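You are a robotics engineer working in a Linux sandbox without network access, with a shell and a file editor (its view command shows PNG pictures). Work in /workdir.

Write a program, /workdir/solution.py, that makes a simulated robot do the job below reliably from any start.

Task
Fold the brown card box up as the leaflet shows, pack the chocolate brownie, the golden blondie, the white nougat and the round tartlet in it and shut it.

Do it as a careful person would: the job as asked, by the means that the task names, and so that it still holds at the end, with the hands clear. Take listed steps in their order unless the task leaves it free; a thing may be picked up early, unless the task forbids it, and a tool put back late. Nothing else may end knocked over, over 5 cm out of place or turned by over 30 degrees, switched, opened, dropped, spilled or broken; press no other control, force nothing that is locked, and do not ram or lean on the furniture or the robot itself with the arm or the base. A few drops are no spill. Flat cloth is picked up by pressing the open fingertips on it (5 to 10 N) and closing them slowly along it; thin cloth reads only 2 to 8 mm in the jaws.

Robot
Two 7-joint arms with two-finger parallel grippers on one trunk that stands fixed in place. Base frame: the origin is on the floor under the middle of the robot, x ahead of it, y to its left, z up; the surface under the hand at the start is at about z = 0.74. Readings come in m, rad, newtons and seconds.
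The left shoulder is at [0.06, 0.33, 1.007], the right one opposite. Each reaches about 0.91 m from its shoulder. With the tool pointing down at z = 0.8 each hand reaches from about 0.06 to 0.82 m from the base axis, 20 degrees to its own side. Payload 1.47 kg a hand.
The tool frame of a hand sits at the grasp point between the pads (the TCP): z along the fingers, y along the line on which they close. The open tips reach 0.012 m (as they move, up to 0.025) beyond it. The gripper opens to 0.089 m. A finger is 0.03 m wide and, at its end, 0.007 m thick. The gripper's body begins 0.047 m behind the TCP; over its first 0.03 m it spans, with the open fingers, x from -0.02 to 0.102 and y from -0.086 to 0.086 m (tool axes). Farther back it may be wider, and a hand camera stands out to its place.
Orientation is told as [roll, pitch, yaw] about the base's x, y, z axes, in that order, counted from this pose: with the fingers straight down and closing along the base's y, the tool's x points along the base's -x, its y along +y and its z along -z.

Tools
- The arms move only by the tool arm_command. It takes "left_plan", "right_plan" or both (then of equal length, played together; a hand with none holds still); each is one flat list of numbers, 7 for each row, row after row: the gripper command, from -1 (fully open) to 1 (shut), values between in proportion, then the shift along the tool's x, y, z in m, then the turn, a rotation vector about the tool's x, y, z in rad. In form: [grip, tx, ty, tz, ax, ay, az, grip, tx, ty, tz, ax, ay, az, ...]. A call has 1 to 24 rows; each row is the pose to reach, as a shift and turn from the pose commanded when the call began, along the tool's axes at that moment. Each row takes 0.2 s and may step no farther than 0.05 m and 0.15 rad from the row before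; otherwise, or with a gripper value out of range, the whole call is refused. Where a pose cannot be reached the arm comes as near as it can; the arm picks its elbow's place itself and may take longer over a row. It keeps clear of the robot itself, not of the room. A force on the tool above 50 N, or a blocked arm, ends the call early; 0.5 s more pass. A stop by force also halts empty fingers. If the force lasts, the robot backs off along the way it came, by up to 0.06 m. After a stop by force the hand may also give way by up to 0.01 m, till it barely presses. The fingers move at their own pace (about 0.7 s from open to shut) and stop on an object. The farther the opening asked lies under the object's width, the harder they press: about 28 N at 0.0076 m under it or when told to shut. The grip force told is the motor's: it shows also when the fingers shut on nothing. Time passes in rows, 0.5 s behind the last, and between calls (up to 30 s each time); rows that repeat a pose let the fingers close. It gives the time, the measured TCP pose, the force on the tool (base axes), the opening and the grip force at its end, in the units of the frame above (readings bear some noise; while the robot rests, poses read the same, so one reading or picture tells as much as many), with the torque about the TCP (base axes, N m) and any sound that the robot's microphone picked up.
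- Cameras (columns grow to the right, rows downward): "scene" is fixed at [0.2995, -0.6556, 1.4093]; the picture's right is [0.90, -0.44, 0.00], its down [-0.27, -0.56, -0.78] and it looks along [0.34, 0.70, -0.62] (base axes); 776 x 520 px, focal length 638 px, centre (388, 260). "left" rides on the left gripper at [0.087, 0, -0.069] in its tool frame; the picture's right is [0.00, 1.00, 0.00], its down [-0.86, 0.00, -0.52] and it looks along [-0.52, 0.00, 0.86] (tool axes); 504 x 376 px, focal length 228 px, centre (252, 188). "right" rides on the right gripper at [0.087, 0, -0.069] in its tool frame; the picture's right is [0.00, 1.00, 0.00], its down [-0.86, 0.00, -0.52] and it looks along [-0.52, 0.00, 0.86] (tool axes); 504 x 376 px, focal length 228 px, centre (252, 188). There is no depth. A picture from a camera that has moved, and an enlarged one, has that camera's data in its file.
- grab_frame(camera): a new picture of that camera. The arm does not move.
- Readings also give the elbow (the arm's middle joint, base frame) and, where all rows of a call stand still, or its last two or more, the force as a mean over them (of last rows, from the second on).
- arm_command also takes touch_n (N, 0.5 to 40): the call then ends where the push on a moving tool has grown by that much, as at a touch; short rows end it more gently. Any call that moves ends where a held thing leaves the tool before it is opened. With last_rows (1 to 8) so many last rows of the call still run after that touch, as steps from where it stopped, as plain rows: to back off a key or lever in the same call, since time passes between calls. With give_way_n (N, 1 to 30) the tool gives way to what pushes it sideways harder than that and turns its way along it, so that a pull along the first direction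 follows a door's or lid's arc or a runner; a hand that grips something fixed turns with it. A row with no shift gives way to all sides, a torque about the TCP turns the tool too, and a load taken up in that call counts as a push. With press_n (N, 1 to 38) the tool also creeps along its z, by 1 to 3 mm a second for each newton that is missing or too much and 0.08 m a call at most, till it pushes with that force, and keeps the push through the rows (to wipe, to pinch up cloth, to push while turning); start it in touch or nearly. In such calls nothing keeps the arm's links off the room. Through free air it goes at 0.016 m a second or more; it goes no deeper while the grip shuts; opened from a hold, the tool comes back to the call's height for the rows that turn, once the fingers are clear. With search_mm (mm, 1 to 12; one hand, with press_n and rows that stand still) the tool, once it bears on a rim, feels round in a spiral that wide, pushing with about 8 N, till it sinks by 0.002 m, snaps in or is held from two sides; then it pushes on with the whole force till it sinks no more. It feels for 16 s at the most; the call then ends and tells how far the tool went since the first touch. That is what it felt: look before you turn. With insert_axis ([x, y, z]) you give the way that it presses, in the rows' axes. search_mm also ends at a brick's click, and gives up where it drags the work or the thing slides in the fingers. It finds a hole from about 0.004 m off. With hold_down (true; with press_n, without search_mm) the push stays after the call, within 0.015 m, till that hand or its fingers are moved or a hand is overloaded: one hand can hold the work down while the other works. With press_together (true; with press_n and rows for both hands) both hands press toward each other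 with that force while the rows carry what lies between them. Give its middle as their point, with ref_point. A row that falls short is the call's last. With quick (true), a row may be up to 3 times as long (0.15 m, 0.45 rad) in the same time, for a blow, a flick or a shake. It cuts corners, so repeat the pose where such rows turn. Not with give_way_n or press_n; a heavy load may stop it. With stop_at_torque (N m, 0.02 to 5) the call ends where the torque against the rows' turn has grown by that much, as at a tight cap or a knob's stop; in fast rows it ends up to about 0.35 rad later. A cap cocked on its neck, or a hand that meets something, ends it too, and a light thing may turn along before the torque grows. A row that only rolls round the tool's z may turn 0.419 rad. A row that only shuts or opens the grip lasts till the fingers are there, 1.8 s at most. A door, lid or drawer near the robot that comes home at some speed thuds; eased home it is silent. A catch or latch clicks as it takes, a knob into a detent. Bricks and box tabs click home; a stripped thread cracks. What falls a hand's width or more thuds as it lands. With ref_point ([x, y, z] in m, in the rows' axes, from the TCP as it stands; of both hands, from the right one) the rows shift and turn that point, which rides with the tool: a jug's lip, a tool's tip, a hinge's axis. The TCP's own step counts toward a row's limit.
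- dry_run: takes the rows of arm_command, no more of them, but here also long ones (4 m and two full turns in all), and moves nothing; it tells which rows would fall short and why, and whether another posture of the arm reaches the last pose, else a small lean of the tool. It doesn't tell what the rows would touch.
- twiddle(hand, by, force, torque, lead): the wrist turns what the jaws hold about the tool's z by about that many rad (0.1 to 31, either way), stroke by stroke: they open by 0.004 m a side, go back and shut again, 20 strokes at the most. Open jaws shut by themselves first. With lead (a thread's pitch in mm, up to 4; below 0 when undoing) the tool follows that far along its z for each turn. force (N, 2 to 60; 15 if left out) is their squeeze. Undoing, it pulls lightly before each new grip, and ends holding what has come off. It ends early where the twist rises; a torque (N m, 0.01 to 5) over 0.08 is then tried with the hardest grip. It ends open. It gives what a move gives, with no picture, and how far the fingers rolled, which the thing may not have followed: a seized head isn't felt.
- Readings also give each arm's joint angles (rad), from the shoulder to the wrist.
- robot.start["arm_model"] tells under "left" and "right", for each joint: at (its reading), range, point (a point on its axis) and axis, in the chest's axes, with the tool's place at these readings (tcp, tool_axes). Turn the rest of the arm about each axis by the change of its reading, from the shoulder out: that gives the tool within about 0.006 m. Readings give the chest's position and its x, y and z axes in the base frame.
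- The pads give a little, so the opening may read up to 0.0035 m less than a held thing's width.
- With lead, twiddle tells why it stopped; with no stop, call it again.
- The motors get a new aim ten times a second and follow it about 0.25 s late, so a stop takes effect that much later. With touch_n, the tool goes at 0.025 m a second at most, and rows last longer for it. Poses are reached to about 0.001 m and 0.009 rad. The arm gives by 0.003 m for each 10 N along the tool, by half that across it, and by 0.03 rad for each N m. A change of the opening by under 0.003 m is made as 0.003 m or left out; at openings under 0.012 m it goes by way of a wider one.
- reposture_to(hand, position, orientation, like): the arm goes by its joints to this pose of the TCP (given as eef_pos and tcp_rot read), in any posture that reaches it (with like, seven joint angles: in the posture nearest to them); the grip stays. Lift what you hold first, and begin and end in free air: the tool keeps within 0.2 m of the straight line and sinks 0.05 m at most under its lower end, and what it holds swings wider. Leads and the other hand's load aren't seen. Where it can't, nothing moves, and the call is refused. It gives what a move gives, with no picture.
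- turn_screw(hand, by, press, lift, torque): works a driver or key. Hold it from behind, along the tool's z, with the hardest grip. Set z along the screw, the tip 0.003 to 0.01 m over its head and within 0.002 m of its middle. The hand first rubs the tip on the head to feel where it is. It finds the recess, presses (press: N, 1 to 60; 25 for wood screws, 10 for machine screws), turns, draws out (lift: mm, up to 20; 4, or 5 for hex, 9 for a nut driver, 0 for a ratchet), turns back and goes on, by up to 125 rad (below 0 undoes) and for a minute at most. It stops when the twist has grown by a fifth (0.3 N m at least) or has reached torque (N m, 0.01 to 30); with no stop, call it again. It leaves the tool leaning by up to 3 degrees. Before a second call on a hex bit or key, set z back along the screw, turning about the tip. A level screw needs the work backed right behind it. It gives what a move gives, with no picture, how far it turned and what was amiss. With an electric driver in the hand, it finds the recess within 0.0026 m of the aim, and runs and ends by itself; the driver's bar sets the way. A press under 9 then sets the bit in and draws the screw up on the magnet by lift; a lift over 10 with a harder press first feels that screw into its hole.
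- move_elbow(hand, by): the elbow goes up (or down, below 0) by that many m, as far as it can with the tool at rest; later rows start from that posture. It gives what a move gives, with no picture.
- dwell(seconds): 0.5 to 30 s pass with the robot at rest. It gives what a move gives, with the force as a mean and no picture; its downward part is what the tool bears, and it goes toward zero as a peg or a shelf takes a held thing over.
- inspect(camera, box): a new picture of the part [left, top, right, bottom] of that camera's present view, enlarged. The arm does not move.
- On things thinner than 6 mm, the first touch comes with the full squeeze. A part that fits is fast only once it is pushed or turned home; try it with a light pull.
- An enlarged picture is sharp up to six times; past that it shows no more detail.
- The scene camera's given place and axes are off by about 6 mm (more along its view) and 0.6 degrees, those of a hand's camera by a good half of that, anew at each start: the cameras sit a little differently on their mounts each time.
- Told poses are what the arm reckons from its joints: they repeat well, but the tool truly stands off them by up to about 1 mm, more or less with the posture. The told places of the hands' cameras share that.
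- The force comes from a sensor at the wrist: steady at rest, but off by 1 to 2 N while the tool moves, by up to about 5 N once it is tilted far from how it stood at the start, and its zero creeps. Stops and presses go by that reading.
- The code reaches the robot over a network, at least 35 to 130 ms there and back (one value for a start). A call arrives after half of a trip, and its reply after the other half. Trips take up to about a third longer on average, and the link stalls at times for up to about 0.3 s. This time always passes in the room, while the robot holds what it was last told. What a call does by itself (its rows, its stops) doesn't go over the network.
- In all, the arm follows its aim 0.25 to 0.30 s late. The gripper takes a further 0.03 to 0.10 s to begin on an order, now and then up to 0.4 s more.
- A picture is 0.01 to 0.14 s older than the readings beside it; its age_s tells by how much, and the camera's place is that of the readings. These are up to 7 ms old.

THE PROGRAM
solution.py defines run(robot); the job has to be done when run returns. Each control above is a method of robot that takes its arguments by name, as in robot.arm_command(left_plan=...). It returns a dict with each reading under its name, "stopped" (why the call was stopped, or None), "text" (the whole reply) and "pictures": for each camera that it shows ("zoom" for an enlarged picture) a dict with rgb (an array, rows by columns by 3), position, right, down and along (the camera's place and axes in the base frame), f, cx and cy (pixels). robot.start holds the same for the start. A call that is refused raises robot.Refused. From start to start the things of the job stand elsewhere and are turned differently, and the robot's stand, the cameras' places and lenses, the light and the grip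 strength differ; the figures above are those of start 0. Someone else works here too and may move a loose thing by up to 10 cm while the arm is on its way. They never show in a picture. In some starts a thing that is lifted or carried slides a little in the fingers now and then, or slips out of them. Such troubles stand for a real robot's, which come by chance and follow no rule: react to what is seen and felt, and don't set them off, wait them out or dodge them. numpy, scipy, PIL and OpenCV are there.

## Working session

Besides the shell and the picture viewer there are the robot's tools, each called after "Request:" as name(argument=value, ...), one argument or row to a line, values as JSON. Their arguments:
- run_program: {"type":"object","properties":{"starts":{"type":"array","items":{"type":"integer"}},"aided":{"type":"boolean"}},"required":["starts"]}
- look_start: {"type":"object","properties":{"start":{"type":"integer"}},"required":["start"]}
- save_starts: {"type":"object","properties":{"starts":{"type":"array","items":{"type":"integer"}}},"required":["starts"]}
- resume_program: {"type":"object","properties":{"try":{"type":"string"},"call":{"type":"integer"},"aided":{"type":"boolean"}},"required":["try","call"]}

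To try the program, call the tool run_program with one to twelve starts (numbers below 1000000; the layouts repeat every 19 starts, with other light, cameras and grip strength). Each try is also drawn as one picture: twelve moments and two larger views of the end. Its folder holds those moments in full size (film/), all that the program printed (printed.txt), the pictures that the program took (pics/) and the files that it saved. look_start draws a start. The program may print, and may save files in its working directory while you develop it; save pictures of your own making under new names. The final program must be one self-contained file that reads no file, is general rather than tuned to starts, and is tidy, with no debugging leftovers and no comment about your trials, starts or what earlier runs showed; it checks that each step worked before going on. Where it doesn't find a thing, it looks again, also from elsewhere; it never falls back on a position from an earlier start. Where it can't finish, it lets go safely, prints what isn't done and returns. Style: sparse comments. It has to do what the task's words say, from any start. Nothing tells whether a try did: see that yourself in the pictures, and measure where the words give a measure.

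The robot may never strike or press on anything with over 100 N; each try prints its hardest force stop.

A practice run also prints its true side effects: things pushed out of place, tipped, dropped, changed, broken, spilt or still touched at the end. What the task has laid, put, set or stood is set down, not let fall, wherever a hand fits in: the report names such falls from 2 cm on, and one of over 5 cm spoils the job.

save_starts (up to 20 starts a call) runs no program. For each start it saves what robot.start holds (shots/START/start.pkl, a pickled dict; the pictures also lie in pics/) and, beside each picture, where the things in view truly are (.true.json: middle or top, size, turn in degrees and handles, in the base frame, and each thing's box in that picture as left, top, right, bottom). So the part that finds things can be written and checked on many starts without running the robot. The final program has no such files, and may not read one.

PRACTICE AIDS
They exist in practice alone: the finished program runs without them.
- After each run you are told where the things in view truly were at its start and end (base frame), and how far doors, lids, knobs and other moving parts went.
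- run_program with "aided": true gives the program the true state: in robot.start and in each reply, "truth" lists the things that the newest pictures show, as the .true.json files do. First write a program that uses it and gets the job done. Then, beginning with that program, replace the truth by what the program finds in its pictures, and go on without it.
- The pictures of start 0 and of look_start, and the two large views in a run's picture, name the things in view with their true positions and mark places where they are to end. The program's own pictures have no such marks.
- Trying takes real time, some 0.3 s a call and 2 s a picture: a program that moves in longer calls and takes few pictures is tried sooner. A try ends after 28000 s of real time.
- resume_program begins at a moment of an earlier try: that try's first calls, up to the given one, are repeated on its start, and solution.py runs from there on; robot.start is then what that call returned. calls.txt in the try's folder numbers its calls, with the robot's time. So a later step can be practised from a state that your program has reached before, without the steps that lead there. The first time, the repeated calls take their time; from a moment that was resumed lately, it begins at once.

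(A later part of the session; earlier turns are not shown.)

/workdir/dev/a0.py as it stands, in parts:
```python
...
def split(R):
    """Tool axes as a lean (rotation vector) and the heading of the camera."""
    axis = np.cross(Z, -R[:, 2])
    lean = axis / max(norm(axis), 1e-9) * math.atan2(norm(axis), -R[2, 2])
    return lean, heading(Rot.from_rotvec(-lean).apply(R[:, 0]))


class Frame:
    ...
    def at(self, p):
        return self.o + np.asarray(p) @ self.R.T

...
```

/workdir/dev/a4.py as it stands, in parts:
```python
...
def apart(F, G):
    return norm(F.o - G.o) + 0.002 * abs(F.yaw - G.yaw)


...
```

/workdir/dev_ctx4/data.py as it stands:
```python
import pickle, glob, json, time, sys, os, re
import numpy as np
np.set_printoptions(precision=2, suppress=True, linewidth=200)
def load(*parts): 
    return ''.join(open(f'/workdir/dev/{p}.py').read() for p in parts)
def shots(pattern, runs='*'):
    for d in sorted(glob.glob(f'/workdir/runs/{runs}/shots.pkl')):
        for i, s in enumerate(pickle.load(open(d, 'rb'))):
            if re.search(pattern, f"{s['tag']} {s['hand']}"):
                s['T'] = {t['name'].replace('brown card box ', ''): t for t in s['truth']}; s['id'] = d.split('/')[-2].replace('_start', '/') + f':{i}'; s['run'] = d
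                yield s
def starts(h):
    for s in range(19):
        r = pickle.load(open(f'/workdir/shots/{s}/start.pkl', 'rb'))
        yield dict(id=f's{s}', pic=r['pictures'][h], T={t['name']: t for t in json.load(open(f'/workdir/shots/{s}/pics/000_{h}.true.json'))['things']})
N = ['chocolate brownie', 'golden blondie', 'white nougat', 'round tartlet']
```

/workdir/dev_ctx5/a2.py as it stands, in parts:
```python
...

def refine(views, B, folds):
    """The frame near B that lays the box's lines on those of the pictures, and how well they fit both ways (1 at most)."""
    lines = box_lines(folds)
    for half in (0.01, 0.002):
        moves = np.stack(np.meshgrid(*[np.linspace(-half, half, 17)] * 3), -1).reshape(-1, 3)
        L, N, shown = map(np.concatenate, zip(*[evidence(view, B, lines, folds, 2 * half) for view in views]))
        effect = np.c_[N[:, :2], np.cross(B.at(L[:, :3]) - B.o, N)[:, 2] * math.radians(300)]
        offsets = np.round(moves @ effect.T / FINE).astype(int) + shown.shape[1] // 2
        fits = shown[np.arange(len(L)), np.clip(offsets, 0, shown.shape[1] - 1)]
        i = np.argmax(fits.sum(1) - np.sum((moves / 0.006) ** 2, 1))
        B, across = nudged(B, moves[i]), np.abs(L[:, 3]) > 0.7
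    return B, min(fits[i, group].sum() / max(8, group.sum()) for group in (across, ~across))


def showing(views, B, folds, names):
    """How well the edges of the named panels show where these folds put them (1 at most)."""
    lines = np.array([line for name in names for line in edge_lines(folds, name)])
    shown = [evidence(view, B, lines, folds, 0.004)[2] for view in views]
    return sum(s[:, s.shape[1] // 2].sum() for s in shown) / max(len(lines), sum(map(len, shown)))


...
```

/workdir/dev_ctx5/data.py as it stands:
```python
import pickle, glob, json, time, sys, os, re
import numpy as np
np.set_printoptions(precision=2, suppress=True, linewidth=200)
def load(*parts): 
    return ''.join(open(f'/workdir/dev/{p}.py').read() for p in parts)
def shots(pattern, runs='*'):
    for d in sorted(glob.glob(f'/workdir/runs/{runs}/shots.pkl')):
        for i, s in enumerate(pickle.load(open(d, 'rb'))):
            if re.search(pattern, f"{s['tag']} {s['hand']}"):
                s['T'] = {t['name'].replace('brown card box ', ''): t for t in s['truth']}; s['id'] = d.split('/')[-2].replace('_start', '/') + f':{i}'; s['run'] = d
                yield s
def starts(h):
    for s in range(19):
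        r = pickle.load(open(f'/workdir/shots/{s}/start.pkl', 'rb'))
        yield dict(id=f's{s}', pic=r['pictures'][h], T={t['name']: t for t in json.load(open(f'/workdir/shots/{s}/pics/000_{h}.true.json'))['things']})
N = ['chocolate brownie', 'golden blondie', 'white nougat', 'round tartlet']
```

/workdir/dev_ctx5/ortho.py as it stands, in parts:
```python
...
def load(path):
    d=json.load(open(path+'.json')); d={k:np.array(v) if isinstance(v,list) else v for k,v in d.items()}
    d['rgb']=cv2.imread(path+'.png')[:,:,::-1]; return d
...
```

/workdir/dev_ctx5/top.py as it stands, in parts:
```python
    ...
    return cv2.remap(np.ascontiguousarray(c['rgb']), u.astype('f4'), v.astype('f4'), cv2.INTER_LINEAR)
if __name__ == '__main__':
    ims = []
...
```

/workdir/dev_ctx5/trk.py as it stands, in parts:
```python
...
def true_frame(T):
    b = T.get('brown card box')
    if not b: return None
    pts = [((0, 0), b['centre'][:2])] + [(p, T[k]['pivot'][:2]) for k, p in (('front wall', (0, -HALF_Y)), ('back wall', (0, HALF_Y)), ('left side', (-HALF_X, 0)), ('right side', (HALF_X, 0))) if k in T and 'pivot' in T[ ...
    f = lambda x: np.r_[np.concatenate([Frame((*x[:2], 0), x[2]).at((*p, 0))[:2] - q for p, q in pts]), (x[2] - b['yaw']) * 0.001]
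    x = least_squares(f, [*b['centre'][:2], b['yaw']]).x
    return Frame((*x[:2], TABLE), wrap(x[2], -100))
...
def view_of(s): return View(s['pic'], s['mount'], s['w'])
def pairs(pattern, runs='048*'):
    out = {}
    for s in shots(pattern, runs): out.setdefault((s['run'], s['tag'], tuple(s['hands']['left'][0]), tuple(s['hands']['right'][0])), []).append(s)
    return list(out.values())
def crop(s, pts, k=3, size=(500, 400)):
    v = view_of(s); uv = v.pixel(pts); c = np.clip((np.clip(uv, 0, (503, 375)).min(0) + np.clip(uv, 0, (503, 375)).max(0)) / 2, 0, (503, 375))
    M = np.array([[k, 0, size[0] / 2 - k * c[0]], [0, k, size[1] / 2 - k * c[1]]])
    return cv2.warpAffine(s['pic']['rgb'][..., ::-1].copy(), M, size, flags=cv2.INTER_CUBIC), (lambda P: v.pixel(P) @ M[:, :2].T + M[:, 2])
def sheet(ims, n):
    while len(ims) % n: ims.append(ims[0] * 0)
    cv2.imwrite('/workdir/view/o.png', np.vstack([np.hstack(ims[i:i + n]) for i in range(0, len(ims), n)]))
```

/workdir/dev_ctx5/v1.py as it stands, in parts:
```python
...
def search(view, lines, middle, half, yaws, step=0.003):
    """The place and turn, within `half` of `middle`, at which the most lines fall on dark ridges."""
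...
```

```bash
cd /workdir && sed -n '222,236p' runs/055_start13/trace.txt | cut -c1-200; for s in 2 3 5 6 7 10 11 13 14 15 17 18; do echo -n "$s: "; grep -A3 'crease_in:803<roll_front' runs/055_start$s/trace.txt | head -1 | cut -c1-150; done
```

```text
221 roll_front:948<front_wall:1259 iw=117 wt=63 |l[-1,1,6] w9.2 g20.3 |r[3,-7,25] w0.0 g20.1
222 roll_front:948<front_wall:1259 iw=106 wt=74 |l[0,3,4] w9.6 g21.2 |r[3,-9,32] w0.0 g20.3
223 roll_front:948<front_wall:1259 iw=100 wt=80 |l[1,4,2] w9.6 g21.5 |r[6,-9,37] w0.0 g19.7 !! heard: click, click
224 roll_front:948<front_wall:1259 iw=98 wt=82 |l[-1,-1,5] w9.6 g21.3 |r[1,9,17] w0.0 g20.5
225 roll_front:948<front_wall:1259 box[0.445,-0.171,0.742]-108/0 iw=93 ls=89 rs=89 wt=88 |l[-1,0,0] w9.6 g21.3 |r[2,-3,8] w0.0 g20.3
226 roll_front:948<front_wall:1259  |l[0,1,0] w9.6 g21.2 |r[4,-4,15] w0.0 g20.0
227 roll_front:948<front_wall:1259  |l[-1,1,0] w9.6 g20.8 |r[5,-6,23] w0.0 g20.1
228 roll_front:948<front_wall:1259  |l[-1,2,0] w9.6 g21.1 |r[6,-10,31] w0.0 g20.4
229 roll_front:948<front_wall:1259  |l[-1,2,0] w9.6 g21.3 |r[7,-12,37] w0.0 g20.0
230 roll_front:948<front_wall:1259 iw=91 wt=90 |l[-1,3,0] w9.6 g21.1 |r[8,-14,42] w0.0 g20.4
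231 crease_in:803<roll_front:949  |l[0,0,0] w9.6 g20.4 |r[-1,0,1] w0.0 g20.1 !! stopped (right hand): the force on the tool passed its limit at 50 N (the readings are fro
232 let_go:798<roll_front:950  |l[0,-1,0] w9.6 g21.0 |r[1,0,0] w0.0 g19.8
233 roll_front:951<front_wall:1259  |r[1,0,0] w0.0 g19.7
234 roll_front:952<front_wall:1259  |r[0,0,0] w0.0 g20.0
== 6 bending the lid up call 234 t=380 fw=89 iw=91 lbe=96 lfe=90 ls=89 rbe=96 rfe=90 rs=89 wt=88 [0.445, -0.17, 0.742] -108.0
2: 217 crease_in:803<roll_front:949 iw=96 wt=84 |l[1,7,8] w9.5 g20.5 |r[3,-12,41] w0.0 g21.5
3: 225 crease_in:803<roll_front:949 iw=90 wt=91 |l[2,7,6] w9.6 g19.3 |r[5,-10,40] w0.0 g21.6
5: 259 crease_in:803<roll_front:949 iw=90 wt=90 |l[2,9,6] w10.0 g14.9 |r[3,-11,41] w0.0 g21.9
6: 260 crease_in:803<roll_front:949 iw=98 wt=83 |l[1,6,8] w9.7 g21.6 |r[4,-10,41] w0.0 g21.8
7: 243 crease_in:803<roll_front:949 iw=92 wt=89 |l[1,7,8] w10.0 g23.5 |r[5,-10,39] w0.0 g22.2
10: 260 crease_in:803<roll_front:949 iw=91 wt=90 |l[2,7,8] w10.1 g17.5 |r[3,-9,42] w0.0 g22.4
11: 209 crease_in:803<roll_front:949 iw=91 wt=90 |l[0,8,5] w9.9 g22.2 |r[8,-13,42] w0.0 g21.6
13: 231 crease_in:803<roll_front:949  |l[0,0,0] w9.6 g20.4 |r[-1,0,1] w0.0 g20.1 !! stopped (right hand): the force on the tool passed its limit at 50 N (
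14: 198 crease_in:803<roll_front:949 iw=91 wt=89 |l[3,7,5] w9.5 g19.7 |r[4,-11,41] w0.0 g19.6
15: 225 crease_in:803<roll_front:949 iw=91 wt=90 |l[3,8,4] w9.6 g20.1 |r[3,-13,41] w0.0 g18.4
17: 237 crease_in:803<roll_front:949 iw=98 wt=83 |l[1,7,8] w9.6 g28.1 |r[3,-12,40] w0.0 g22.7
18: 226 crease_in:803<roll_front:949 iw=91 wt=90 |l[1,6,7] w9.9 g17.5 |r[3,-10,41] w0.0 g21.9
```

```bash
cd /workdir && python3 - <<'E'
import json,glob
f=sorted(glob.glob('shots/2/pics/*scene*.true.json'))[0]
T=json.load(open(f))
T=T if isinstance(T,list) else T.get('things',T)
for t in T:
    if any(k in t['name'] for k in ('top','inner','lid flap','front ear')): print(t)
E
for s in 2 6 17; do grep 'roll_front:94[89]\|let_go:798<roll_front:950\|== 6\|== 99' runs/055_start$s/trace.txt | cut -c1-170; done
```

```text
{'name': 'brown card box inner wall', 'centre': [0.389, -0.064, 0.741], 'handles': [[0.375, -0.065, 0.741]], 'moves': 'turns', 'axis': [-0.06, 1.0, 0.0], 'pivot': [0.411, -0.063, 0.741], 'now': -0.0, 'shut_open': [90.0, 0.0], 'box': [199, 359, 256, 460]}
{'name': 'brown card box wall top', 'centre': [0.414, -0.063, 0.741], 'moves': 'turns', 'axis': [-0.06, 1.0, 0.0], 'pivot': [0.418, -0.062, 0.741], 'now': -0.0, 'shut_open': [90.0, 0.0], 'box': [230, 357, 261, 451]}
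{'name': 'brown card box right front ear', 'centre': [0.445, -0.17, 0.741], 'handles': [[0.422, -0.167, 0.741]], 'moves': 'turns', 'axis': [-0.06, 1.0, 0.0], 'pivot': [0.473, -0.169, 0.741], 'now': -0.0, 'shut_open': [90.0, 0.0], 'box': [254, 439, 309, 476]}
{'name': 'brown card box left front ear', 'centre': [0.431, 0.048, 0.741], 'handles': [[0.41, 0.037, 0.741]], 'moves': 'turns', 'axis': [-0.06, 1.0, 0.0], 'pivot': [0.46, 0.05, 0.741], 'now': -0.0, 'shut_open': [90.0, 0.0], 'box': [222, 328, 265, 358]}
207 roll_front:948<front_wall:1259  |l[-2,1,14] w9.2 g19.6 |r[-1,0,2] w0.0 g22.9
208 roll_front:948<front_wall:1259  |l[-2,2,13] w9.2 g19.9 |r[0,-2,7] w0.0 g22.9
209 roll_front:948<front_wall:1259  |l[-1,2,13] w9.2 g19.6 |r[1,-3,11] w0.0 g22.6
210 roll_front:948<front_wall:1259 iw=119 wt=61 |l[-1,3,13] w9.2 g19.4 |r[0,-5,17] w0.0 g22.7
211 roll_front:948<front_wall:1259 wt=62 |l[-1,3,12] w9.2 g19.7 |r[1,-7,22] w0.0 g22.9
212 roll_front:948<front_wall:1259 iw=108 wt=72 |l[0,5,11] w9.5 g20.4 |r[2,-9,26] w0.0 g22.1
213 roll_front:948<front_wall:1259 iw=101 rs=89 wt=79 |l[1,6,9] w9.5 g20.3 |r[3,-9,30] w0.0 g21.8
214 roll_front:948<front_wall:1259  |l[1,6,9] w9.5 g20.7 |r[2,-11,34] w0.0 g21.8 !! heard: click, click
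215 roll_front:948<front_wall:1259  |l[1,6,9] w9.5 g20.2 |r[3,-12,40] w0.0 g22.1
216 roll_front:948<front_wall:1259  |l[1,7,8] w9.5 g20.4 |r[3,-13,42] w0.0 g21.7
217 crease_in:803<roll_front:949 iw=96 wt=84 |l[1,7,8] w9.5 g20.5 |r[3,-12,41] w0.0 g21.5
218 let_go:798<roll_front:950  |l[-1,2,10] w9.5 g20.0 |r[0,0,0] w0.0 g22.6
== 6 bending the lid up call 220 t=374 fw=89 iw=96 lbe=95 lfe=90 ls=89 rbe=96 rfe=90 rs=89 wt=83 [0.597, -0.113, 0.742] -93.0
== 99 end call 387 t=700 bw=90 fw=90 iw=99 lbe=94 lfe=90 llw=88 ls=90 lid=92 lf=88 rbe=95 rfe=90 rlw=88 rs=90 wt=80 [0.471, -0.165, 0.741] -105.0
250 roll_front:948<front_wall:1259  |l[-2,2,14] w9.4 g20.8 |r[0,1,2] w0.0 g22.5
251 roll_front:948<front_wall:1259  |l[-2,1,14] w9.4 g20.6 |r[1,-1,7] w0.0 g22.8
252 roll_front:948<front_wall:1259  |l[-2,2,14] w9.4 g20.8 |r[1,-2,13] w0.0 g22.3
253 roll_front:948<front_wall:1259 iw=119 wt=60 |l[-1,3,13] w9.4 g21.6 |r[2,-5,19] w0.0 g22.4
254 roll_front:948<front_wall:1259  |l[-1,3,13] w9.4 g20.9 |r[2,-6,24] w0.0 g23.1
255 roll_front:948<front_wall:1259 iw=115 wt=65 |l[-1,4,12] w9.4 g21.2 |r[3,-7,27] w0.0 g22.9
256 roll_front:948<front_wall:1259 iw=105 wt=76 |l[0,5,10] w9.7 g22.2 |r[4,-7,32] w0.0 g22.7
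257 roll_front:948<front_wall:1259 iw=101 rs=89 wt=80 |l[1,6,9] w9.7 g21.1 |r[3,-10,36] w0.0 g21.6 !! heard: click, click
258 roll_front:948<front_wall:1259  |l[1,6,9] w9.7 g21.9 |r[4,-10,40] w0.0 g22.6
259 roll_front:948<front_wall:1259  |l[0,6,9] w9.7 g22.0 |r[4,-11,42] w0.0 g22.9
260 crease_in:803<roll_front:949 iw=98 wt=83 |l[1,6,8] w9.7 g21.6 |r[4,-10,41] w0.0 g21.8
261 let_go:798<roll_front:950  |l[-1,2,11] w9.7 g22.3 |r[0,0,0] w0.0 g23.2
== 6 bending the lid up call 263 t=427 fw=89 iw=97 lbe=95 lfe=90 ls=89 rbe=95 rfe=90 rs=89 wt=82 [0.591, -0.131, 0.742] -98.0
== 99 end call 428 t=699 bw=39 fw=90 iw=100 lbe=95 lfe=90 llw=54 ls=89 lf=69 rbe=95 rfe=90 rlw=54 rs=89 wt=79 [0.495, -0.17, 0.741] -105.0
228 roll_front:948<front_wall:1259  |l[-1,2,14] w9.1 g28.1 |r[1,0,2] w0.0 g23.0
229 roll_front:948<front_wall:1259  |l[0,3,14] w9.1 g27.9 |r[1,-1,6] w0.0 g22.9
230 roll_front:948<front_wall:1259  |l[0,3,14] w9.1 g27.5 |r[2,-3,11] w0.0 g22.4
231 roll_front:948<front_wall:1259 iw=119 wt=60 |l[0,4,13] w9.1 g28.8 |r[1,-5,17] w0.0 g22.8
232 roll_front:948<front_wall:1259  |l[0,4,13] w9.1 g27.9 |r[2,-8,23] w0.0 g21.8
233 roll_front:948<front_wall:1259 iw=116 wt=64 |l[0,5,12] w9.1 g27.8 |r[3,-9,28] w0.0 g22.7
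234 roll_front:948<front_wall:1259 iw=107 wt=73 |l[0,5,11] w9.6 g28.7 |r[2,-9,31] w0.0 g22.5
235 roll_front:948<front_wall:1259 iw=101 ls=89 rs=89 wt=80 |l[1,6,9] w9.6 g27.5 |r[2,-11,36] w0.0 g21.7 !! heard: click, click
236 roll_front:948<front_wall:1259  |l[2,7,9] w9.6 g27.6 |r[3,-13,41] w0.0 g22.0
237 crease_in:803<roll_front:949 iw=98 wt=83 |l[1,7,8] w9.6 g28.1 |r[3,-12,40] w0.0 g22.7
238 let_go:798<roll_front:950  |l[-1,3,11] w9.6 g28.0 |r[0,0,0] w0.0 g22.4
== 6 bending the lid up call 240 t=403 fw=89 iw=97 lbe=91 lfe=90 ls=89 rbe=96 rfe=90 rs=89 wt=82 [0.588, -0.171, 0.742] -97.0
== 99 end call 408 t=738 bw=90 fw=90 iw=100 lbe=91 lfe=90 llw=88 ls=90 lid=93 lf=88 rbe=96 rfe=90 rlw=88 rs=90 wt=78 [0.472, -0.166, 0.741] -105.0
```

```bash
cd /workdir && for s in 3 5 7 10 14 18; do echo "-- $s"; grep 'roll_front:94[89]\|let_go:798<roll_front:950\|== 6\|== 99' runs/055_start$s/trace.txt | tail -9 | sed 's/roll_front:948<front_wall:1259//; s/w0.0 g.*!!/!!/; s/w0.0 g.*//' | cut -c1-150; done
```

```text
-- 3
220  iw=118 wt=62 |l[0,2,12] w9.3 g18.8 |r[2,-5,21] 
221  iw=111 ls=88 rs=88 wt=69 |l[1,4,10] w9.3 g19.0 |r[3,-6,24] 
222  iw=101 wt=80 |l[1,5,9] w9.6 g19.5 |r[4,-7,29] !! heard: click, click
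223   |l[2,6,8] w9.6 g19.2 |r[4,-9,35] 
224  iw=99 wt=82 |l[2,6,7] w9.6 g19.6 |r[5,-12,42] 
225 crease_in:803<roll_front:949 iw=90 wt=91 |l[2,7,6] w9.6 g19.3 |r[5,-10,40] 
226 let_go:798<roll_front:950  |l[0,3,7] w9.6 g19.2 |r[0,0,0] 
== 6 bending the lid up call 228 t=386 fw=89 iw=90 lbe=95 lfe=90 ls=89 rbe=95 rfe=90 rs=89 wt=89 [0.52, -0.127, 0.742] -102.0
== 99 end call 396 t=726 bw=90 fw=89 iw=93 lbe=94 lfe=90 llw=88 ls=90 lid=92 lf=88 rbe=94 rfe=90 rlw=88 rs=90 wt=86 [0.47, -0.165, 0.741] -105.0
-- 5
254  iw=100 ls=89 rs=89 wt=80 |l[1,7,8] w9.6 g14.2 |r[1,-7,25] !! heard: click, click
255   |l[2,8,8] w9.6 g14.2 |r[2,-9,30] 
256  iw=98 wt=83 |l[2,9,8] w10.0 g14.4 |r[3,-10,36] 
257  iw=94 wt=87 |l[2,9,7] w10.0 g15.1 |r[4,-12,40] 
258  iw=92 wt=88 |l[2,9,7] w10.0 g14.4 |r[4,-11,41] 
259 crease_in:803<roll_front:949 iw=90 wt=90 |l[2,9,6] w10.0 g14.9 |r[3,-11,41] 
260 let_go:798<roll_front:950  |l[-1,4,8] w9.6 g13.7 |r[0,0,-1] 
== 6 bending the lid up call 262 t=441 fw=89 iw=90 lbe=95 lfe=90 ls=89 rbe=95 rfe=90 rs=89 wt=89 [0.591, -0.128, 0.742] -97.0
== 99 end call 431 t=788 bw=90 fw=89 iw=93 lbe=95 lfe=90 llw=88 ls=90 lid=93 lf=87 rbe=95 rfe=90 rlw=88 rs=90 wt=86 [0.474, -0.164, 0.741] -104.0
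-- 7
238  iw=115 wt=64 |l[-1,5,13] w9.2 g22.5 |r[4,-7,26] 
239  iw=105 wt=76 |l[1,6,10] w9.7 g22.4 |r[5,-8,29] 
240  iw=100 wt=80 |l[1,7,9] w9.7 g22.9 |r[6,-11,36] !! heard: click, click
241   |l[2,7,9] w9.7 g22.9 |r[5,-11,40] 
242  iw=98 wt=83 |l[2,7,8] w9.7 g22.8 |r[5,-12,42] 
243 crease_in:803<roll_front:949 iw=92 wt=89 |l[1,7,8] w10.0 g23.5 |r[5,-10,39] 
244 let_go:798<roll_front:950  |l[-1,2,9] w9.7 g22.9 |r[0,0,0] 
== 6 bending the lid up call 246 t=421 fw=89 iw=91 lbe=96 lfe=90 ls=89 rbe=96 rfe=90 rs=89 wt=88 [0.504, -0.181, 0.742] -106.0
== 99 end call 423 t=780 bw=90 fw=89 iw=94 lbe=96 lfe=90 llw=88 ls=90 lid=92 lf=88 rbe=96 rfe=90 rlw=88 rs=90 wt=85 [0.469, -0.164, 0.741] -105.0
-- 10
255  iw=100 wt=80 |l[1,5,10] w9.6 g17.5 |r[2,-7,29] !! heard: click, click
256   |l[1,6,10] w9.6 g17.6 |r[2,-7,34] 
257   |l[1,7,9] w9.6 g17.8 |r[3,-9,38] 
258  iw=96 wt=84 |l[2,7,9] w9.6 g18.6 |r[3,-9,41] 
259  iw=95 wt=86 |l[2,7,8] w10.1 g18.1 |r[3,-10,43] 
260 crease_in:803<roll_front:949 iw=91 wt=90 |l[2,7,8] w10.1 g17.5 |r[3,-9,42] 
261 let_go:798<roll_front:950  |l[0,2,10] w9.6 g17.6 |r[0,0,0] 
== 6 bending the lid up call 263 t=460 fw=89 iw=91 lbe=93 lfe=90 ls=89 rbe=95 rfe=90 rs=89 wt=88 [0.649, -0.13, 0.742] -99.0
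== 99 end call 430 t=805 bw=90 fw=89 iw=94 lbe=93 lfe=90 llw=88 ls=90 lid=93 lf=88 rbe=95 rfe=90 rlw=88 rs=90 wt=85 [0.511, -0.166, 0.741] -105.0
-- 14
193  iw=112 ls=88 rs=88 wt=68 |l[1,4,10] w9.5 g19.2 |r[2,-8,26] 
194  iw=102 wt=78 |l[2,6,7] w9.5 g19.4 |r[2,-8,30] 
195   |l[2,6,7] w9.5 g19.4 |r[3,-11,36] !! heard: click, click
196  iw=100 wt=80 |l[2,7,7] w9.5 g19.7 |r[4,-11,40] 
197   |l[2,7,7] w9.5 g19.4 |r[4,-12,43] 
198 crease_in:803<roll_front:949 iw=91 wt=89 |l[3,7,5] w9.5 g19.7 |r[4,-11,41] 
199 let_go:798<roll_front:950 box[0.512,-0.188,0.742]-104/0 |l[0,2,8] w9.5 g19.4 |r[0,0,0] 
== 6 bending the lid up call 201 t=352 fw=89 iw=91 lbe=93 lfe=90 ls=89 rbe=95 rfe=90 rs=89 wt=88 [0.51, -0.187, 0.742] -104.0
== 99 end call 458 t=817 bw=90 fw=89 iw=94 lbe=93 lfe=90 llw=88 ls=90 lid=93 lf=87 rbe=95 rfe=90 rlw=88 rs=90 wt=85 [0.469, -0.163, 0.741] -105.0
-- 18
221  iw=110 wt=70 |l[0,3,12] w9.5 g16.7 |r[2,-5,23] 
222  iw=101 wt=79 |l[0,4,9] w9.5 g16.9 |r[4,-6,27] 
223   |l[1,4,9] w9.5 g17.2 |r[3,-8,32] !! heard: click, click
224   |l[1,5,9] w9.9 g17.1 |r[3,-10,39] 
225  iw=98 ls=89 wt=82 |l[1,5,8] w9.9 g17.6 |r[3,-12,42] 
226 crease_in:803<roll_front:949 iw=91 wt=90 |l[1,6,7] w9.9 g17.5 |r[3,-10,41] 
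227 let_go:798<roll_front:950  |l[0,3,9] w9.5 g17.0 |r[0,1,0] 
== 6 bending the lid up call 229 t=398 fw=89 iw=90 lbe=96 lfe=90 ls=89 rbe=96 rfe=90 rs=89 wt=89 [0.514, -0.142, 0.742] -97.0
== 99 end call 417 t=767 bw=90 fw=89 iw=94 lbe=95 lfe=90 llw=88 ls=90 lid=93 lf=88 rbe=95 rfe=90 rlw=88 rs=90 wt=86 [0.47, -0.164, 0.741] -105.0
```

```bash
cd /workdir && cat /tmp/g2.py; cat dev/trk.py; grep -h 'locate\|FAIL\|^== ' runs/055_start14/trace.txt | grep -v WRONG | cut -c1-120 | sed -n '8,60p'
```

```text
import sys; sys.path.insert(0,'/workdir/dev')
from trk import *
exec(open('/workdir/dev/a4.py').read())
P=pairs(r'view_box',sys.argv[1] if len(sys.argv)>1 else '050*')
rng=np.random.default_rng(0)
def nominal(s):
    f=dict(s['B'][2]); st=int(s['tag'].split()[0])
    for k in f:
        if k[0]=='side' and st<5: f[k]=82
        if k[0]=='ear': f[k]=(87 if st<5 else 90) if k[2]<0 else (95 if 'lid' not in f else 90)
    return f
for pr in P:
    vs=[view_of(s) for s in pr]; s=pr[-1]; T={**pr[0]['T'],**pr[-1]['T']}; G=true_frame(T); folds=nominal(s)
    if 'pack_bake' in s['tag'] and not s['tag'].startswith('10'): continue
    B=Frame(*s['B'][:2]); B.folds=folds
    B.put(B.at(-0.02*Y*("wings_in:117" in s["tag"])),B.yaw); t0=time.time(); F,fit=locate(vs,B); t1=time.time()
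    t=f"{s['id']:9s} {s['tag'].split()[0]:2s} {len(vs)} near {G.local(F.o)[:2]*1000} {F.yaw-G.yaw:.1f} f{fit:.2f} |"
    for k in range(2):
        C=Frame(G.o+(*rng.uniform(-.08,.08,2),0),G.yaw+rng.uniform(-25,25)); C.folds=folds
        n,fn=refine(vs,C,folds); F,fit=locate(vs,C)
        t+=f" {apart(F,G)*1000:.1f} f{fit:.2f}({fn:.2f})"
    wrong=max(fit for d in ((0.02,0),(-0.02,0),(0,0.02),(0,-0.02),(0,0.045),(0,-0.045),(0.03,0.03)) for F,fit in [refine(vs,Frame(G.at((*d,0)),G.yaw),folds)] if apart(F,G)>0.006)
    t+=f" wrong {wrong:.2f}"
    for name in folds:
        if name[0] in('side','ear') and int(s['tag'].split()[0])<5:
            F.folds=dict(folds); t+=f" {name[0][0]}{gauge(vs,F,name,range(14,100,2) if name[0]=='side' else range(10,125,3))}"
    if 'lid' in folds: F.folds=dict(folds); t+=f" lid {gauge(vs,F,'lid',range(40,94),[('wing', -1), ('wing', 1), 'tuck'])}/{T['lid']['now']:.0f}"
    print(t)
print(t1-t0,time.time()-t1)
from data import *
exec(load('a0','a1','a2','a3'))
NAMES = {'front': 'front wall', 'rim': 'wall top', 'inner': 'inner wall', 'back': 'back wall', 'lid': 'lid', 'tuck': 'lid flap'}
for s_, n_ in ((-1, 'left'), (1, 'right')):
    NAMES.update({('side', s_): n_ + ' side', ('wing', s_): n_ + ' lid wing', ('ear', s_, -1): n_ + ' front ear', ('ear', s_, 1): n_ + ' back ear'})
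def true_frame(T):
    b = T.get('brown card box')
    if not b: return None
    pts = [((0, 0), b['centre'][:2])] + [(p, T[k]['pivot'][:2]) for k, p in (('front wall', (0, -HALF_Y)), ('back wall', (0, HALF_Y)), ('left side', (-HALF_X, 0)), ('right side', (HALF_X, 0))) if k in T and 'pivot' in T[k]]
    f = lambda x: np.r_[np.concatenate([Frame((*x[:2], 0), x[2]).at((*p, 0))[:2] - q for p, q in pts]), (x[2] - b['yaw']) * 0.001]
    x = least_squares(f, [*b['centre'][:2], b['yaw']]).x
    return Frame((*x[:2], TABLE), wrap(x[2], -100))
def true_folds(s):
    T = {**s['seen'], **s['T']}
    return {k: T[n]['now'] for k, n in NAMES.items() if n in T and abs(T[n]['now']) > 3}
def view_of(s): return View(s['pic'], s['mount'], s['w'])
def pairs(pattern, runs='048*'):
    out = {}
    for s in shots(pattern, runs): out.setdefault((s['run'], s['tag'], tuple(s['hands']['left'][0]), tuple(s['hands']['right'][0])), []).append(s)
    return list(out.values())
def crop(s, pts, k=3, size=(500, 400)):
    v = view_of(s); uv = v.pixel(pts); c = np.clip((np.clip(uv, 0, (503, 375)).min(0) + np.clip(uv, 0, (503, 375)).max(0)) / 2, 0, (503, 375))
    M = np.array([[k, 0, size[0] / 2 - k * c[0]], [0, k, size[1] / 2 - k * c[1]]])
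    return cv2.warpAffine(s['pic']['rgb'][..., ::-1].copy(), M, size, flags=cv2.INTER_CUBIC), (lambda P: v.pixel(P) @ M[:, :2].T + M[:, 2])
def sheet(ims, n):
    while len(ims) % n: ims.append(ims[0] * 0)
    cv2.imwrite('/workdir/view/o.png', np.vstack([np.hstack(ims[i:i + n]) for i in range(0, len(ims), n)]))
== 4 folding the right ears in call 126 t=213 lbe=93 lfe=86 ls=82 rbe=-3 rfe=-3 rs=83 [0.513, -0.189, 0.742] -104.0
   locate view_box:666<fold_ears:894 off 2.4 err [-1.7 -0.5] -0.4 f0.48
== 5 locking the front wall call 152 t=274 lbe=93 lfe=86 ls=82 rbe=95 rfe=87 rs=83 [0.514, -0.189, 0.742] -104.0
== 6 bending the lid up call 201 t=352 fw=89 iw=91 lbe=93 lfe=90 ls=89 rbe=95 rfe=90 rs=89 wt=88 [0.51, -0.187, 0.742] -
   locate view_box:666<bend_flaps:1068 off 3.8 err [-0.6 -0.3] -0.2 f0.39
   locate view_box:666<bend_flaps:1091 off 1.8 err [-1.6  0.2] -0.0 f0.41
== 7 packing the chocolate brownie call 253 t=479 bw=39 fw=89 iw=94 lbe=93 lfe=90 llw=54 ls=89 lf=70 rbe=95 rfe=90 rlw=5
   locate view_box:666<pack_bake:1161 off 1.1 err [-1.1 -0.1] -0.2 f0.35
== 8 packing the golden blondie call 272 t=508 bw=39 fw=89 iw=94 lbe=93 lfe=90 llw=54 ls=89 lf=70 rbe=95 rfe=90 rlw=54 r
   locate view_box:666<pack_bake:1161 off 0.9 err [-0.2 -0.5] -0.2 f0.27
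FAIL the box is not to be seen
   locate view_box:666<pack_bake:1161 off 0.5 err [-1.6 -0.5] -0.2 f0.41
== 9 packing the white nougat call 331 t=602 bw=39 fw=89 iw=94 lbe=93 lfe=90 llw=54 ls=89 lf=70 rbe=95 rfe=90 rlw=54 rs=
   locate view_box:666<pack_bake:1161 off 0.4 err [-1.2 -0.5] -0.2 f0.41
== 10 packing the round tartlet call 349 t=628 bw=39 fw=89 iw=94 lbe=93 lfe=90 llw=54 ls=89 lf=70 rbe=95 rfe=90 rlw=54 r
   locate view_box:666<pack_bake:1161 off 0.6 err [-1.1 -0.1] -0.1 f0.42
== 11 shutting the lid call 367 t=655 bw=39 fw=89 iw=94 lbe=93 lfe=90 llw=54 ls=89 lf=70 rbe=95 rfe=90 rlw=54 rs=89 wt=8
   locate view_box:666<wings_in:1201 off 0.4 err [-1.  0.] 0.0 f0.34
FAIL the box is not to be seen
   locate view_box:666<wings_in:1201 off 0.7 err [-0.8 -0.5] 0.1 f0.36
   locate view_box:666<wings_in:1220 off 3.9 err [-0.4 -0.9] -0.2 f0.33
FAIL the box is not to be seen
   locate view_box:666<approach:686 off 3.6 err [-0.1 -0.9] -0.4 f0.36
   locate view_box:666<tuck_in:1250 off 7.5 err [-0.7  8.7] -0.2 f0.55
== 12 taking the hands away call 455 t=811 bw=90 fw=89 iw=94 lbe=93 lfe=90 llw=88 ls=90 lid=93 lf=87 rbe=95 rfe=90 rlw=8
== 99 end call 458 t=817 bw=90 fw=89 iw=94 lbe=93 lfe=90 llw=88 ls=90 lid=93 lf=87 rbe=95 rfe=90 rlw=88 rs=90 wt=85 [0.4
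```

```bash
cd /workdir && timeout 550 python3 /tmp/g2.py '055_start14' 2>&1 | cut -c1-150; cat dev/data.py | head -30
```

```text
055/14:13 1  2 near [-0.56 -0.72] -0.1 f0.67 | 1.5 f0.66(0.05) 1.1 f0.66(0.05) wrong 0.49 s82
055/14:17 2  2 near [-1.56 -0.74] -0.2 f0.44 | 1.7 f0.43(0.05) 1.5 f0.44(0.06) wrong 0.44 s80 s80
055/14:21 3  2 near [-1.18 -0.86] -0.4 f0.43 | 2.8 f0.41(0.03) 2.1 f0.42(0.02) wrong 0.38 s80 s80
055/14:25 4  2 near [-1.21 -0.38] -0.6 f0.41 | 2.7 f0.41(0.04) 2.2 f0.42(0.04) wrong 0.35 s80 s82 e0 e91
055/14:29 6  2 near [-0.51 -0.11] -0.2 f0.38 | 1.2 f0.38(0.07) 1.4 f0.38(0.06) wrong 0.32
055/14:31 6  1 near [-1.48  0.48] -0.5 f0.40 | 2.3 f0.40(0.08) 9.8 f0.41(0.06) wrong 0.42
055/14:52 10 1 near [-0.98  0.36] -0.0 f0.39 | 9.7 f0.41(0.08) 9.3 f0.42(0.12) wrong 0.37
055/14:54 11 2 near [-1.03  0.27] -0.3 f0.35 | 1.0 f0.36(0.05) 8.6 f0.38(0.08) wrong 0.35
055/14:60 11 2 near [-0.49  0.15] -0.4 f0.37 | 8.5 f0.38(0.07) 1.8 f0.38(0.06) wrong 0.34
055/14:64 11 2 near [-0.38 -0.91] -0.2 f0.33 | 19.6 f0.34(0.07) 1.6 f0.34(0.07) wrong 0.33 lid 69/68
055/14:72 11 2 near [-0.15 -0.9 ] -0.4 f0.36 | 1.9 f0.36(0.07) 1.8 f0.37(0.03) wrong 0.32 lid 69/68
055/14:74 11 2 near [-0.74  8.68] -0.2 f0.55 | 9.0 f0.54(0.03) 8.4 f0.55(0.04) wrong 0.55 lid 86/93
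1.6795570850372314 5.250877141952515
import pickle, glob, json, time, sys, os, re
import numpy as np
np.set_printoptions(precision=2, suppress=True, linewidth=200)
def load(*parts): 
    return ''.join(open(f'/workdir/dev/{p}.py').read() for p in parts)
def shots(pattern, runs='*'):
    for d in sorted(glob.glob(f'/workdir/runs/{runs}/shots.pkl')):
        for i, s in enumerate(pickle.load(open(d, 'rb'))):
            if re.search(pattern, f"{s['tag']} {s['hand']}"):
                s['T'] = {t['name'].replace('brown card box ', ''): t for t in s['truth']}; s['id'] = d.split('/')[-2].replace('_start', '/') + f':{i}'; s['run'] = d
                yield s
def starts(h):
    for s in range(19):
        r = pickle.load(open(f'/workdir/shots/{s}/start.pkl', 'rb'))
        yield dict(id=f's{s}', pic=r['pictures'][h], T={t['name']: t for t in json.load(open(f'/workdir/shots/{s}/pics/000_{h}.true.json'))['things']})
N = ['chocolate brownie', 'golden blondie', 'white nougat', 'round tartlet']
```

```bash
cd /workdir && cat > /tmp/h1.py <<'E'
import sys; sys.path.insert(0,'/workdir/dev')
from trk import *
ims=[]
for run,idx in (('055_start14',(31,39,64)),('055_start13',(31,39,60))):
    S=pickle.load(open(f'/workdir/runs/{run}/shots.pkl','rb'))
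    vb=[i for i,s in enumerate(S) if 'view_box' in s['tag']]
    for pat in ('^6 .*1091','^8 ','^11 .*1220'):
        s=[S[i] for i in vb if re.search(pat,S[i]['tag'])][0]
        G=Frame(*s['B'][:2]); im,px=crop(s,G.at(np.array([(-.09,-.08,0),(.09,.08,.05)])),3,(620,520)); ims.append(im)
sheet(ims,3)
E
python3 /tmp/h1.py
```

```text
(no output)
```

View /workdir/view/o.png

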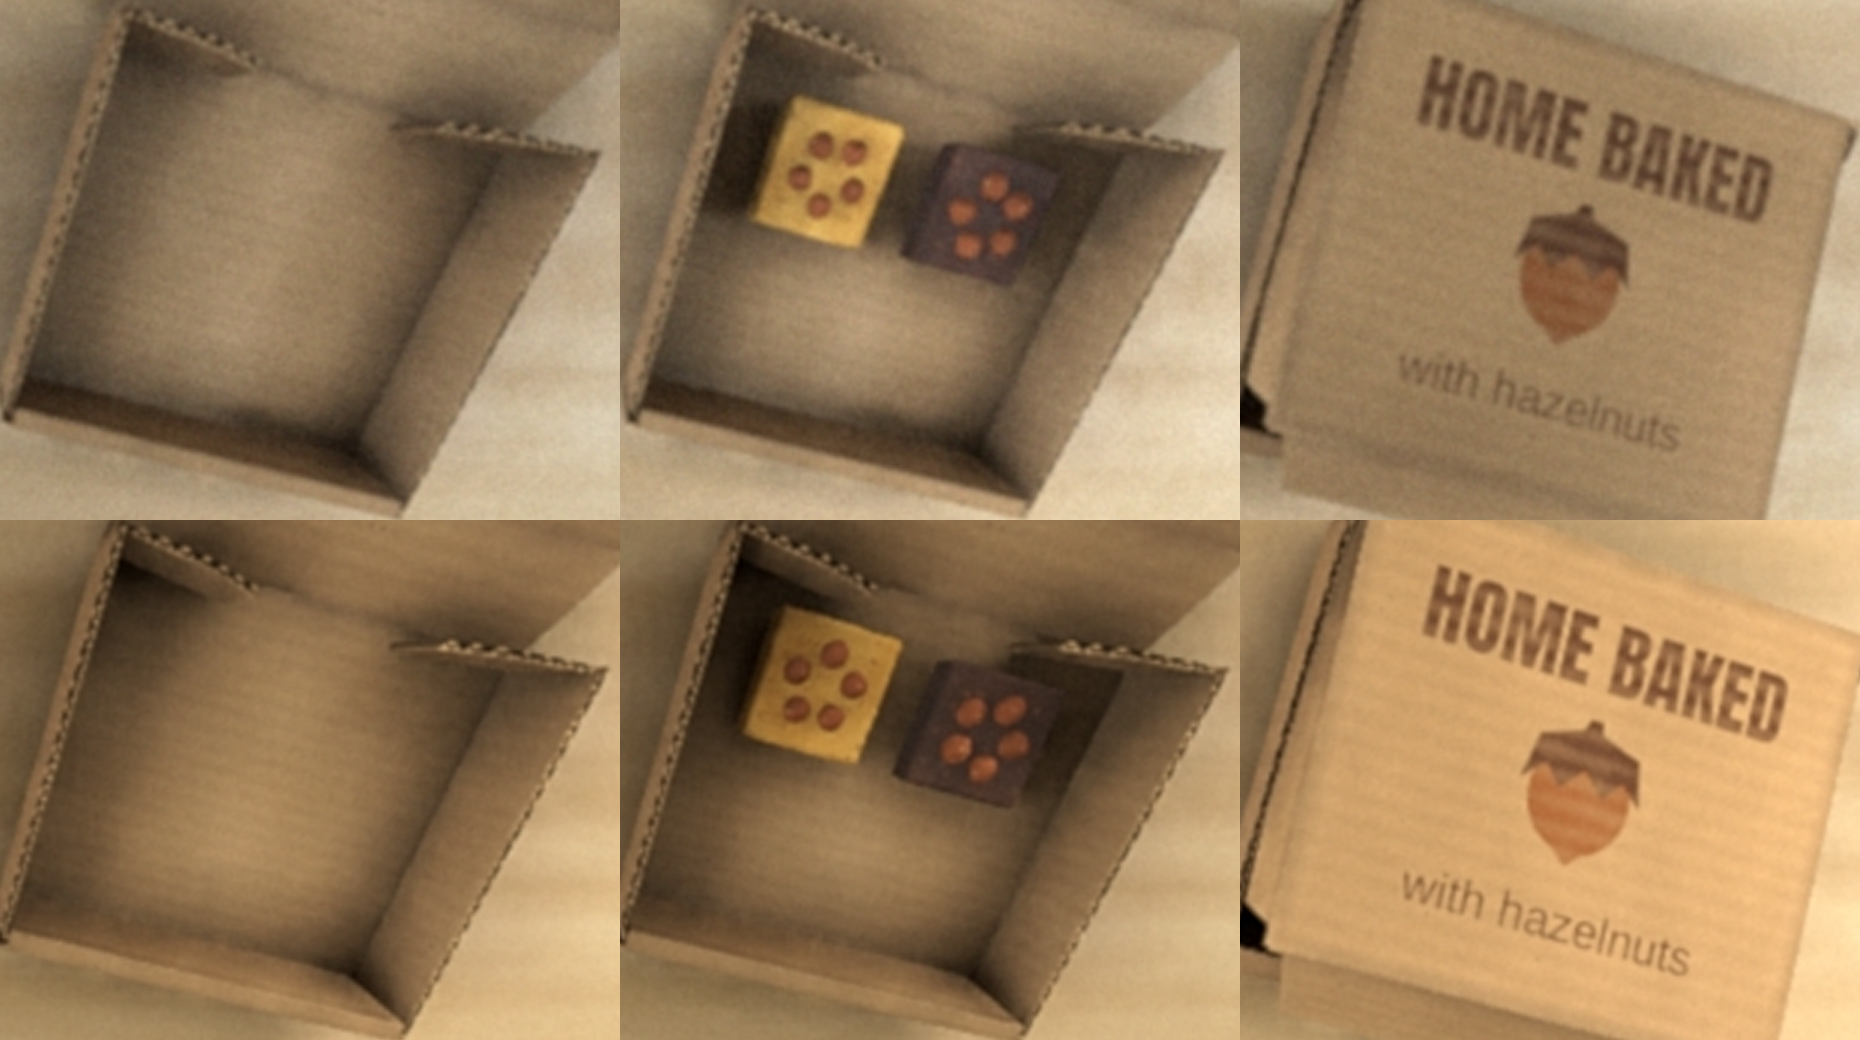

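```bash
cd /workdir && cat > /tmp/h2.py <<'E'
import sys; sys.path.insert(0,'/workdir/dev')
from trk import *
exec(open('/workdir/dev/a4.py').read())
src=open('/workdir/dev/a2.py').read()
i=src.index('def refine'); j=src.index('def showing')
exec(src[i:j].replace('def refine','def refine2').replace("min(fits[i, group].sum() / max(8, group.sum()) for group in (across, ~across))","np.array([fits[i, group].sum() / max(8, group.sum()) for group in (across, ~across)])"))
from multiprocessing import Pool
def job(run):
    out=[]
    for pr in pairs(r'view_box',run):
        vs=[view_of(s) for s in pr]; s=pr[-1]; T={**pr[0]['T'],**pr[-1]['T']}; G=true_frame(T); folds=dict(s['B'][2]); st=int(s['tag'].split()[0])
        if G is None: continue
        F,f=refine2(vs,G,folds)
        W=[fit for d in ((0.02,0),(-0.02,0),(0,0.012),(0,-0.012),(0,0.022),(0,-0.022),(0,0.033),(0,-0.033),(0,0.045),(0,-0.045),(0.03,0.03)) for F2,fit in [refine2(vs,Frame(G.at((*d,0)),G.yaw),folds)] if apart(F2,G)>0.006]
        out.append((run,s['tag'],apart(F,G),f,np.array(W)))
    return out
if __name__=='__main__':
    R=sum(Pool(6).map(job,[d.split('/')[-1] for d in glob.glob('/workdir/runs/055*')]),[])
    pickle.dump(R,open('/tmp/h2.pkl','wb'))
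    for key in sorted({(int(t.split()[0]),t.split('<')[-1]) for _,t,*_ in R}):
        S=[r for r in R if (int(r[1].split()[0]),r[1].split('<')[-1])==key]
        f=np.array([r[3] for r in S])
        print(key,len(S),'err max %.1f'%(1000*max(r[2] for r in S)),'across',np.percentile(f[:,0],[0,50]),'along',np.percentile(f[:,1],[0,50]),'margin min',np.percentile([r[3].min()-r[4].min(1).max() for r in S],[0,50]),'mean',np.percentile([r[3].mean()-r[4].mean(1).max() for r in S],[0,50]),'geo',np.percentile([np.sqrt(r[3].prod())-np.sqrt(r[4].prod(1)).max() for r in S],[0,50]))
E
nproc; timeout 570 python3 /tmp/h2.py
```

```text
2
(1, 'raise_side:862') 12 err max 3.2 across [0.77 0.82] along [0.85 0.91] margin min [0.2  0.26] mean [0.09 0.15] geo [0.1  0.16]
(2, 'raise_side:862') 12 err max 3.3 across [0.74 0.82] along [0.54 0.87] margin min [0.04 0.13] mean [0.06 0.11] geo [0.07 0.11]
(3, 'fold_ears:894') 12 err max 3.0 across [0.68 0.75] along [0.5 0.8] margin min [0.  0.1] mean [0.05 0.12] geo [0.05 0.12]
(4, 'fold_ears:894') 12 err max 3.4 across [0.65 0.78] along [0.48 0.78] margin min [0.07 0.31] mean [0.14 0.26] geo [0.13 0.26]
(5, 'raise_front:914') 6 err max 2.0 across [0.76 0.8 ] along [0.67 0.82] margin min [0.42 0.53] mean [0.28 0.33] geo [0.35 0.41]
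(6, 'bend_flaps:1068') 12 err max 2.6 across [0.72 0.78] along [0.38 0.71] margin min [0.05 0.38] mean [0.18 0.24] geo [0.22 0.29]
(6, 'bend_flaps:1091') 12 err max 2.8 across [0.71 0.76] along [0.4  0.68] margin min [-0.02  0.27] mean [0.08 0.19] geo [0.08 0.21]
(7, 'pack_bake:1161') 11 err max 3.7 across [0.69 0.74] along [0.34 0.7 ] margin min [-0.   0.3] mean [0.07 0.18] geo [0.06 0.19]
(8, 'pack_bake:1161') 13 err max 3.6 across [0.7  0.76] along [0.26 0.62] margin min [-0.05  0.25] mean [0.06 0.19] geo [0.06 0.21]
(9, 'pack_bake:1161') 11 err max 3.7 across [0.69 0.78] along [0.4  0.66] margin min [-0.03  0.24] mean [0.04 0.19] geo [0.04 0.18]
(10, 'pack_bake:1161') 11 err max 2.8 across [0.7  0.78] along [0.39 0.66] margin min [-0.03  0.24] mean [0.08 0.15] geo [0.08 0.17]
(11, 'approach:686') 2 err max 2.2 across [0.55 0.6 ] along [0.35 0.51] margin min [0.03 0.13] mean [0.07 0.1 ] geo [0.06 0.11]
(11, 'tuck_in:1250') 11 err max 2.7 across [0.76 0.8 ] along [0.5  0.76] margin min [-0.04  0.14] mean [0.02 0.08] geo [0.03 0.08]
(11, 'wings_in:1201') 12 err max 2.8 across [0.7 0.8] along [0.33 0.67] margin min [-0.04  0.22] mean [0.13 0.17] geo [0.11 0.17]
(11, 'wings_in:1220') 11 err max 3.2 across [0.47 0.56] along [0.32 0.66] margin min [-0.03  0.11] mean [-0.02  0.06] geo [-0.01  0.09]
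```

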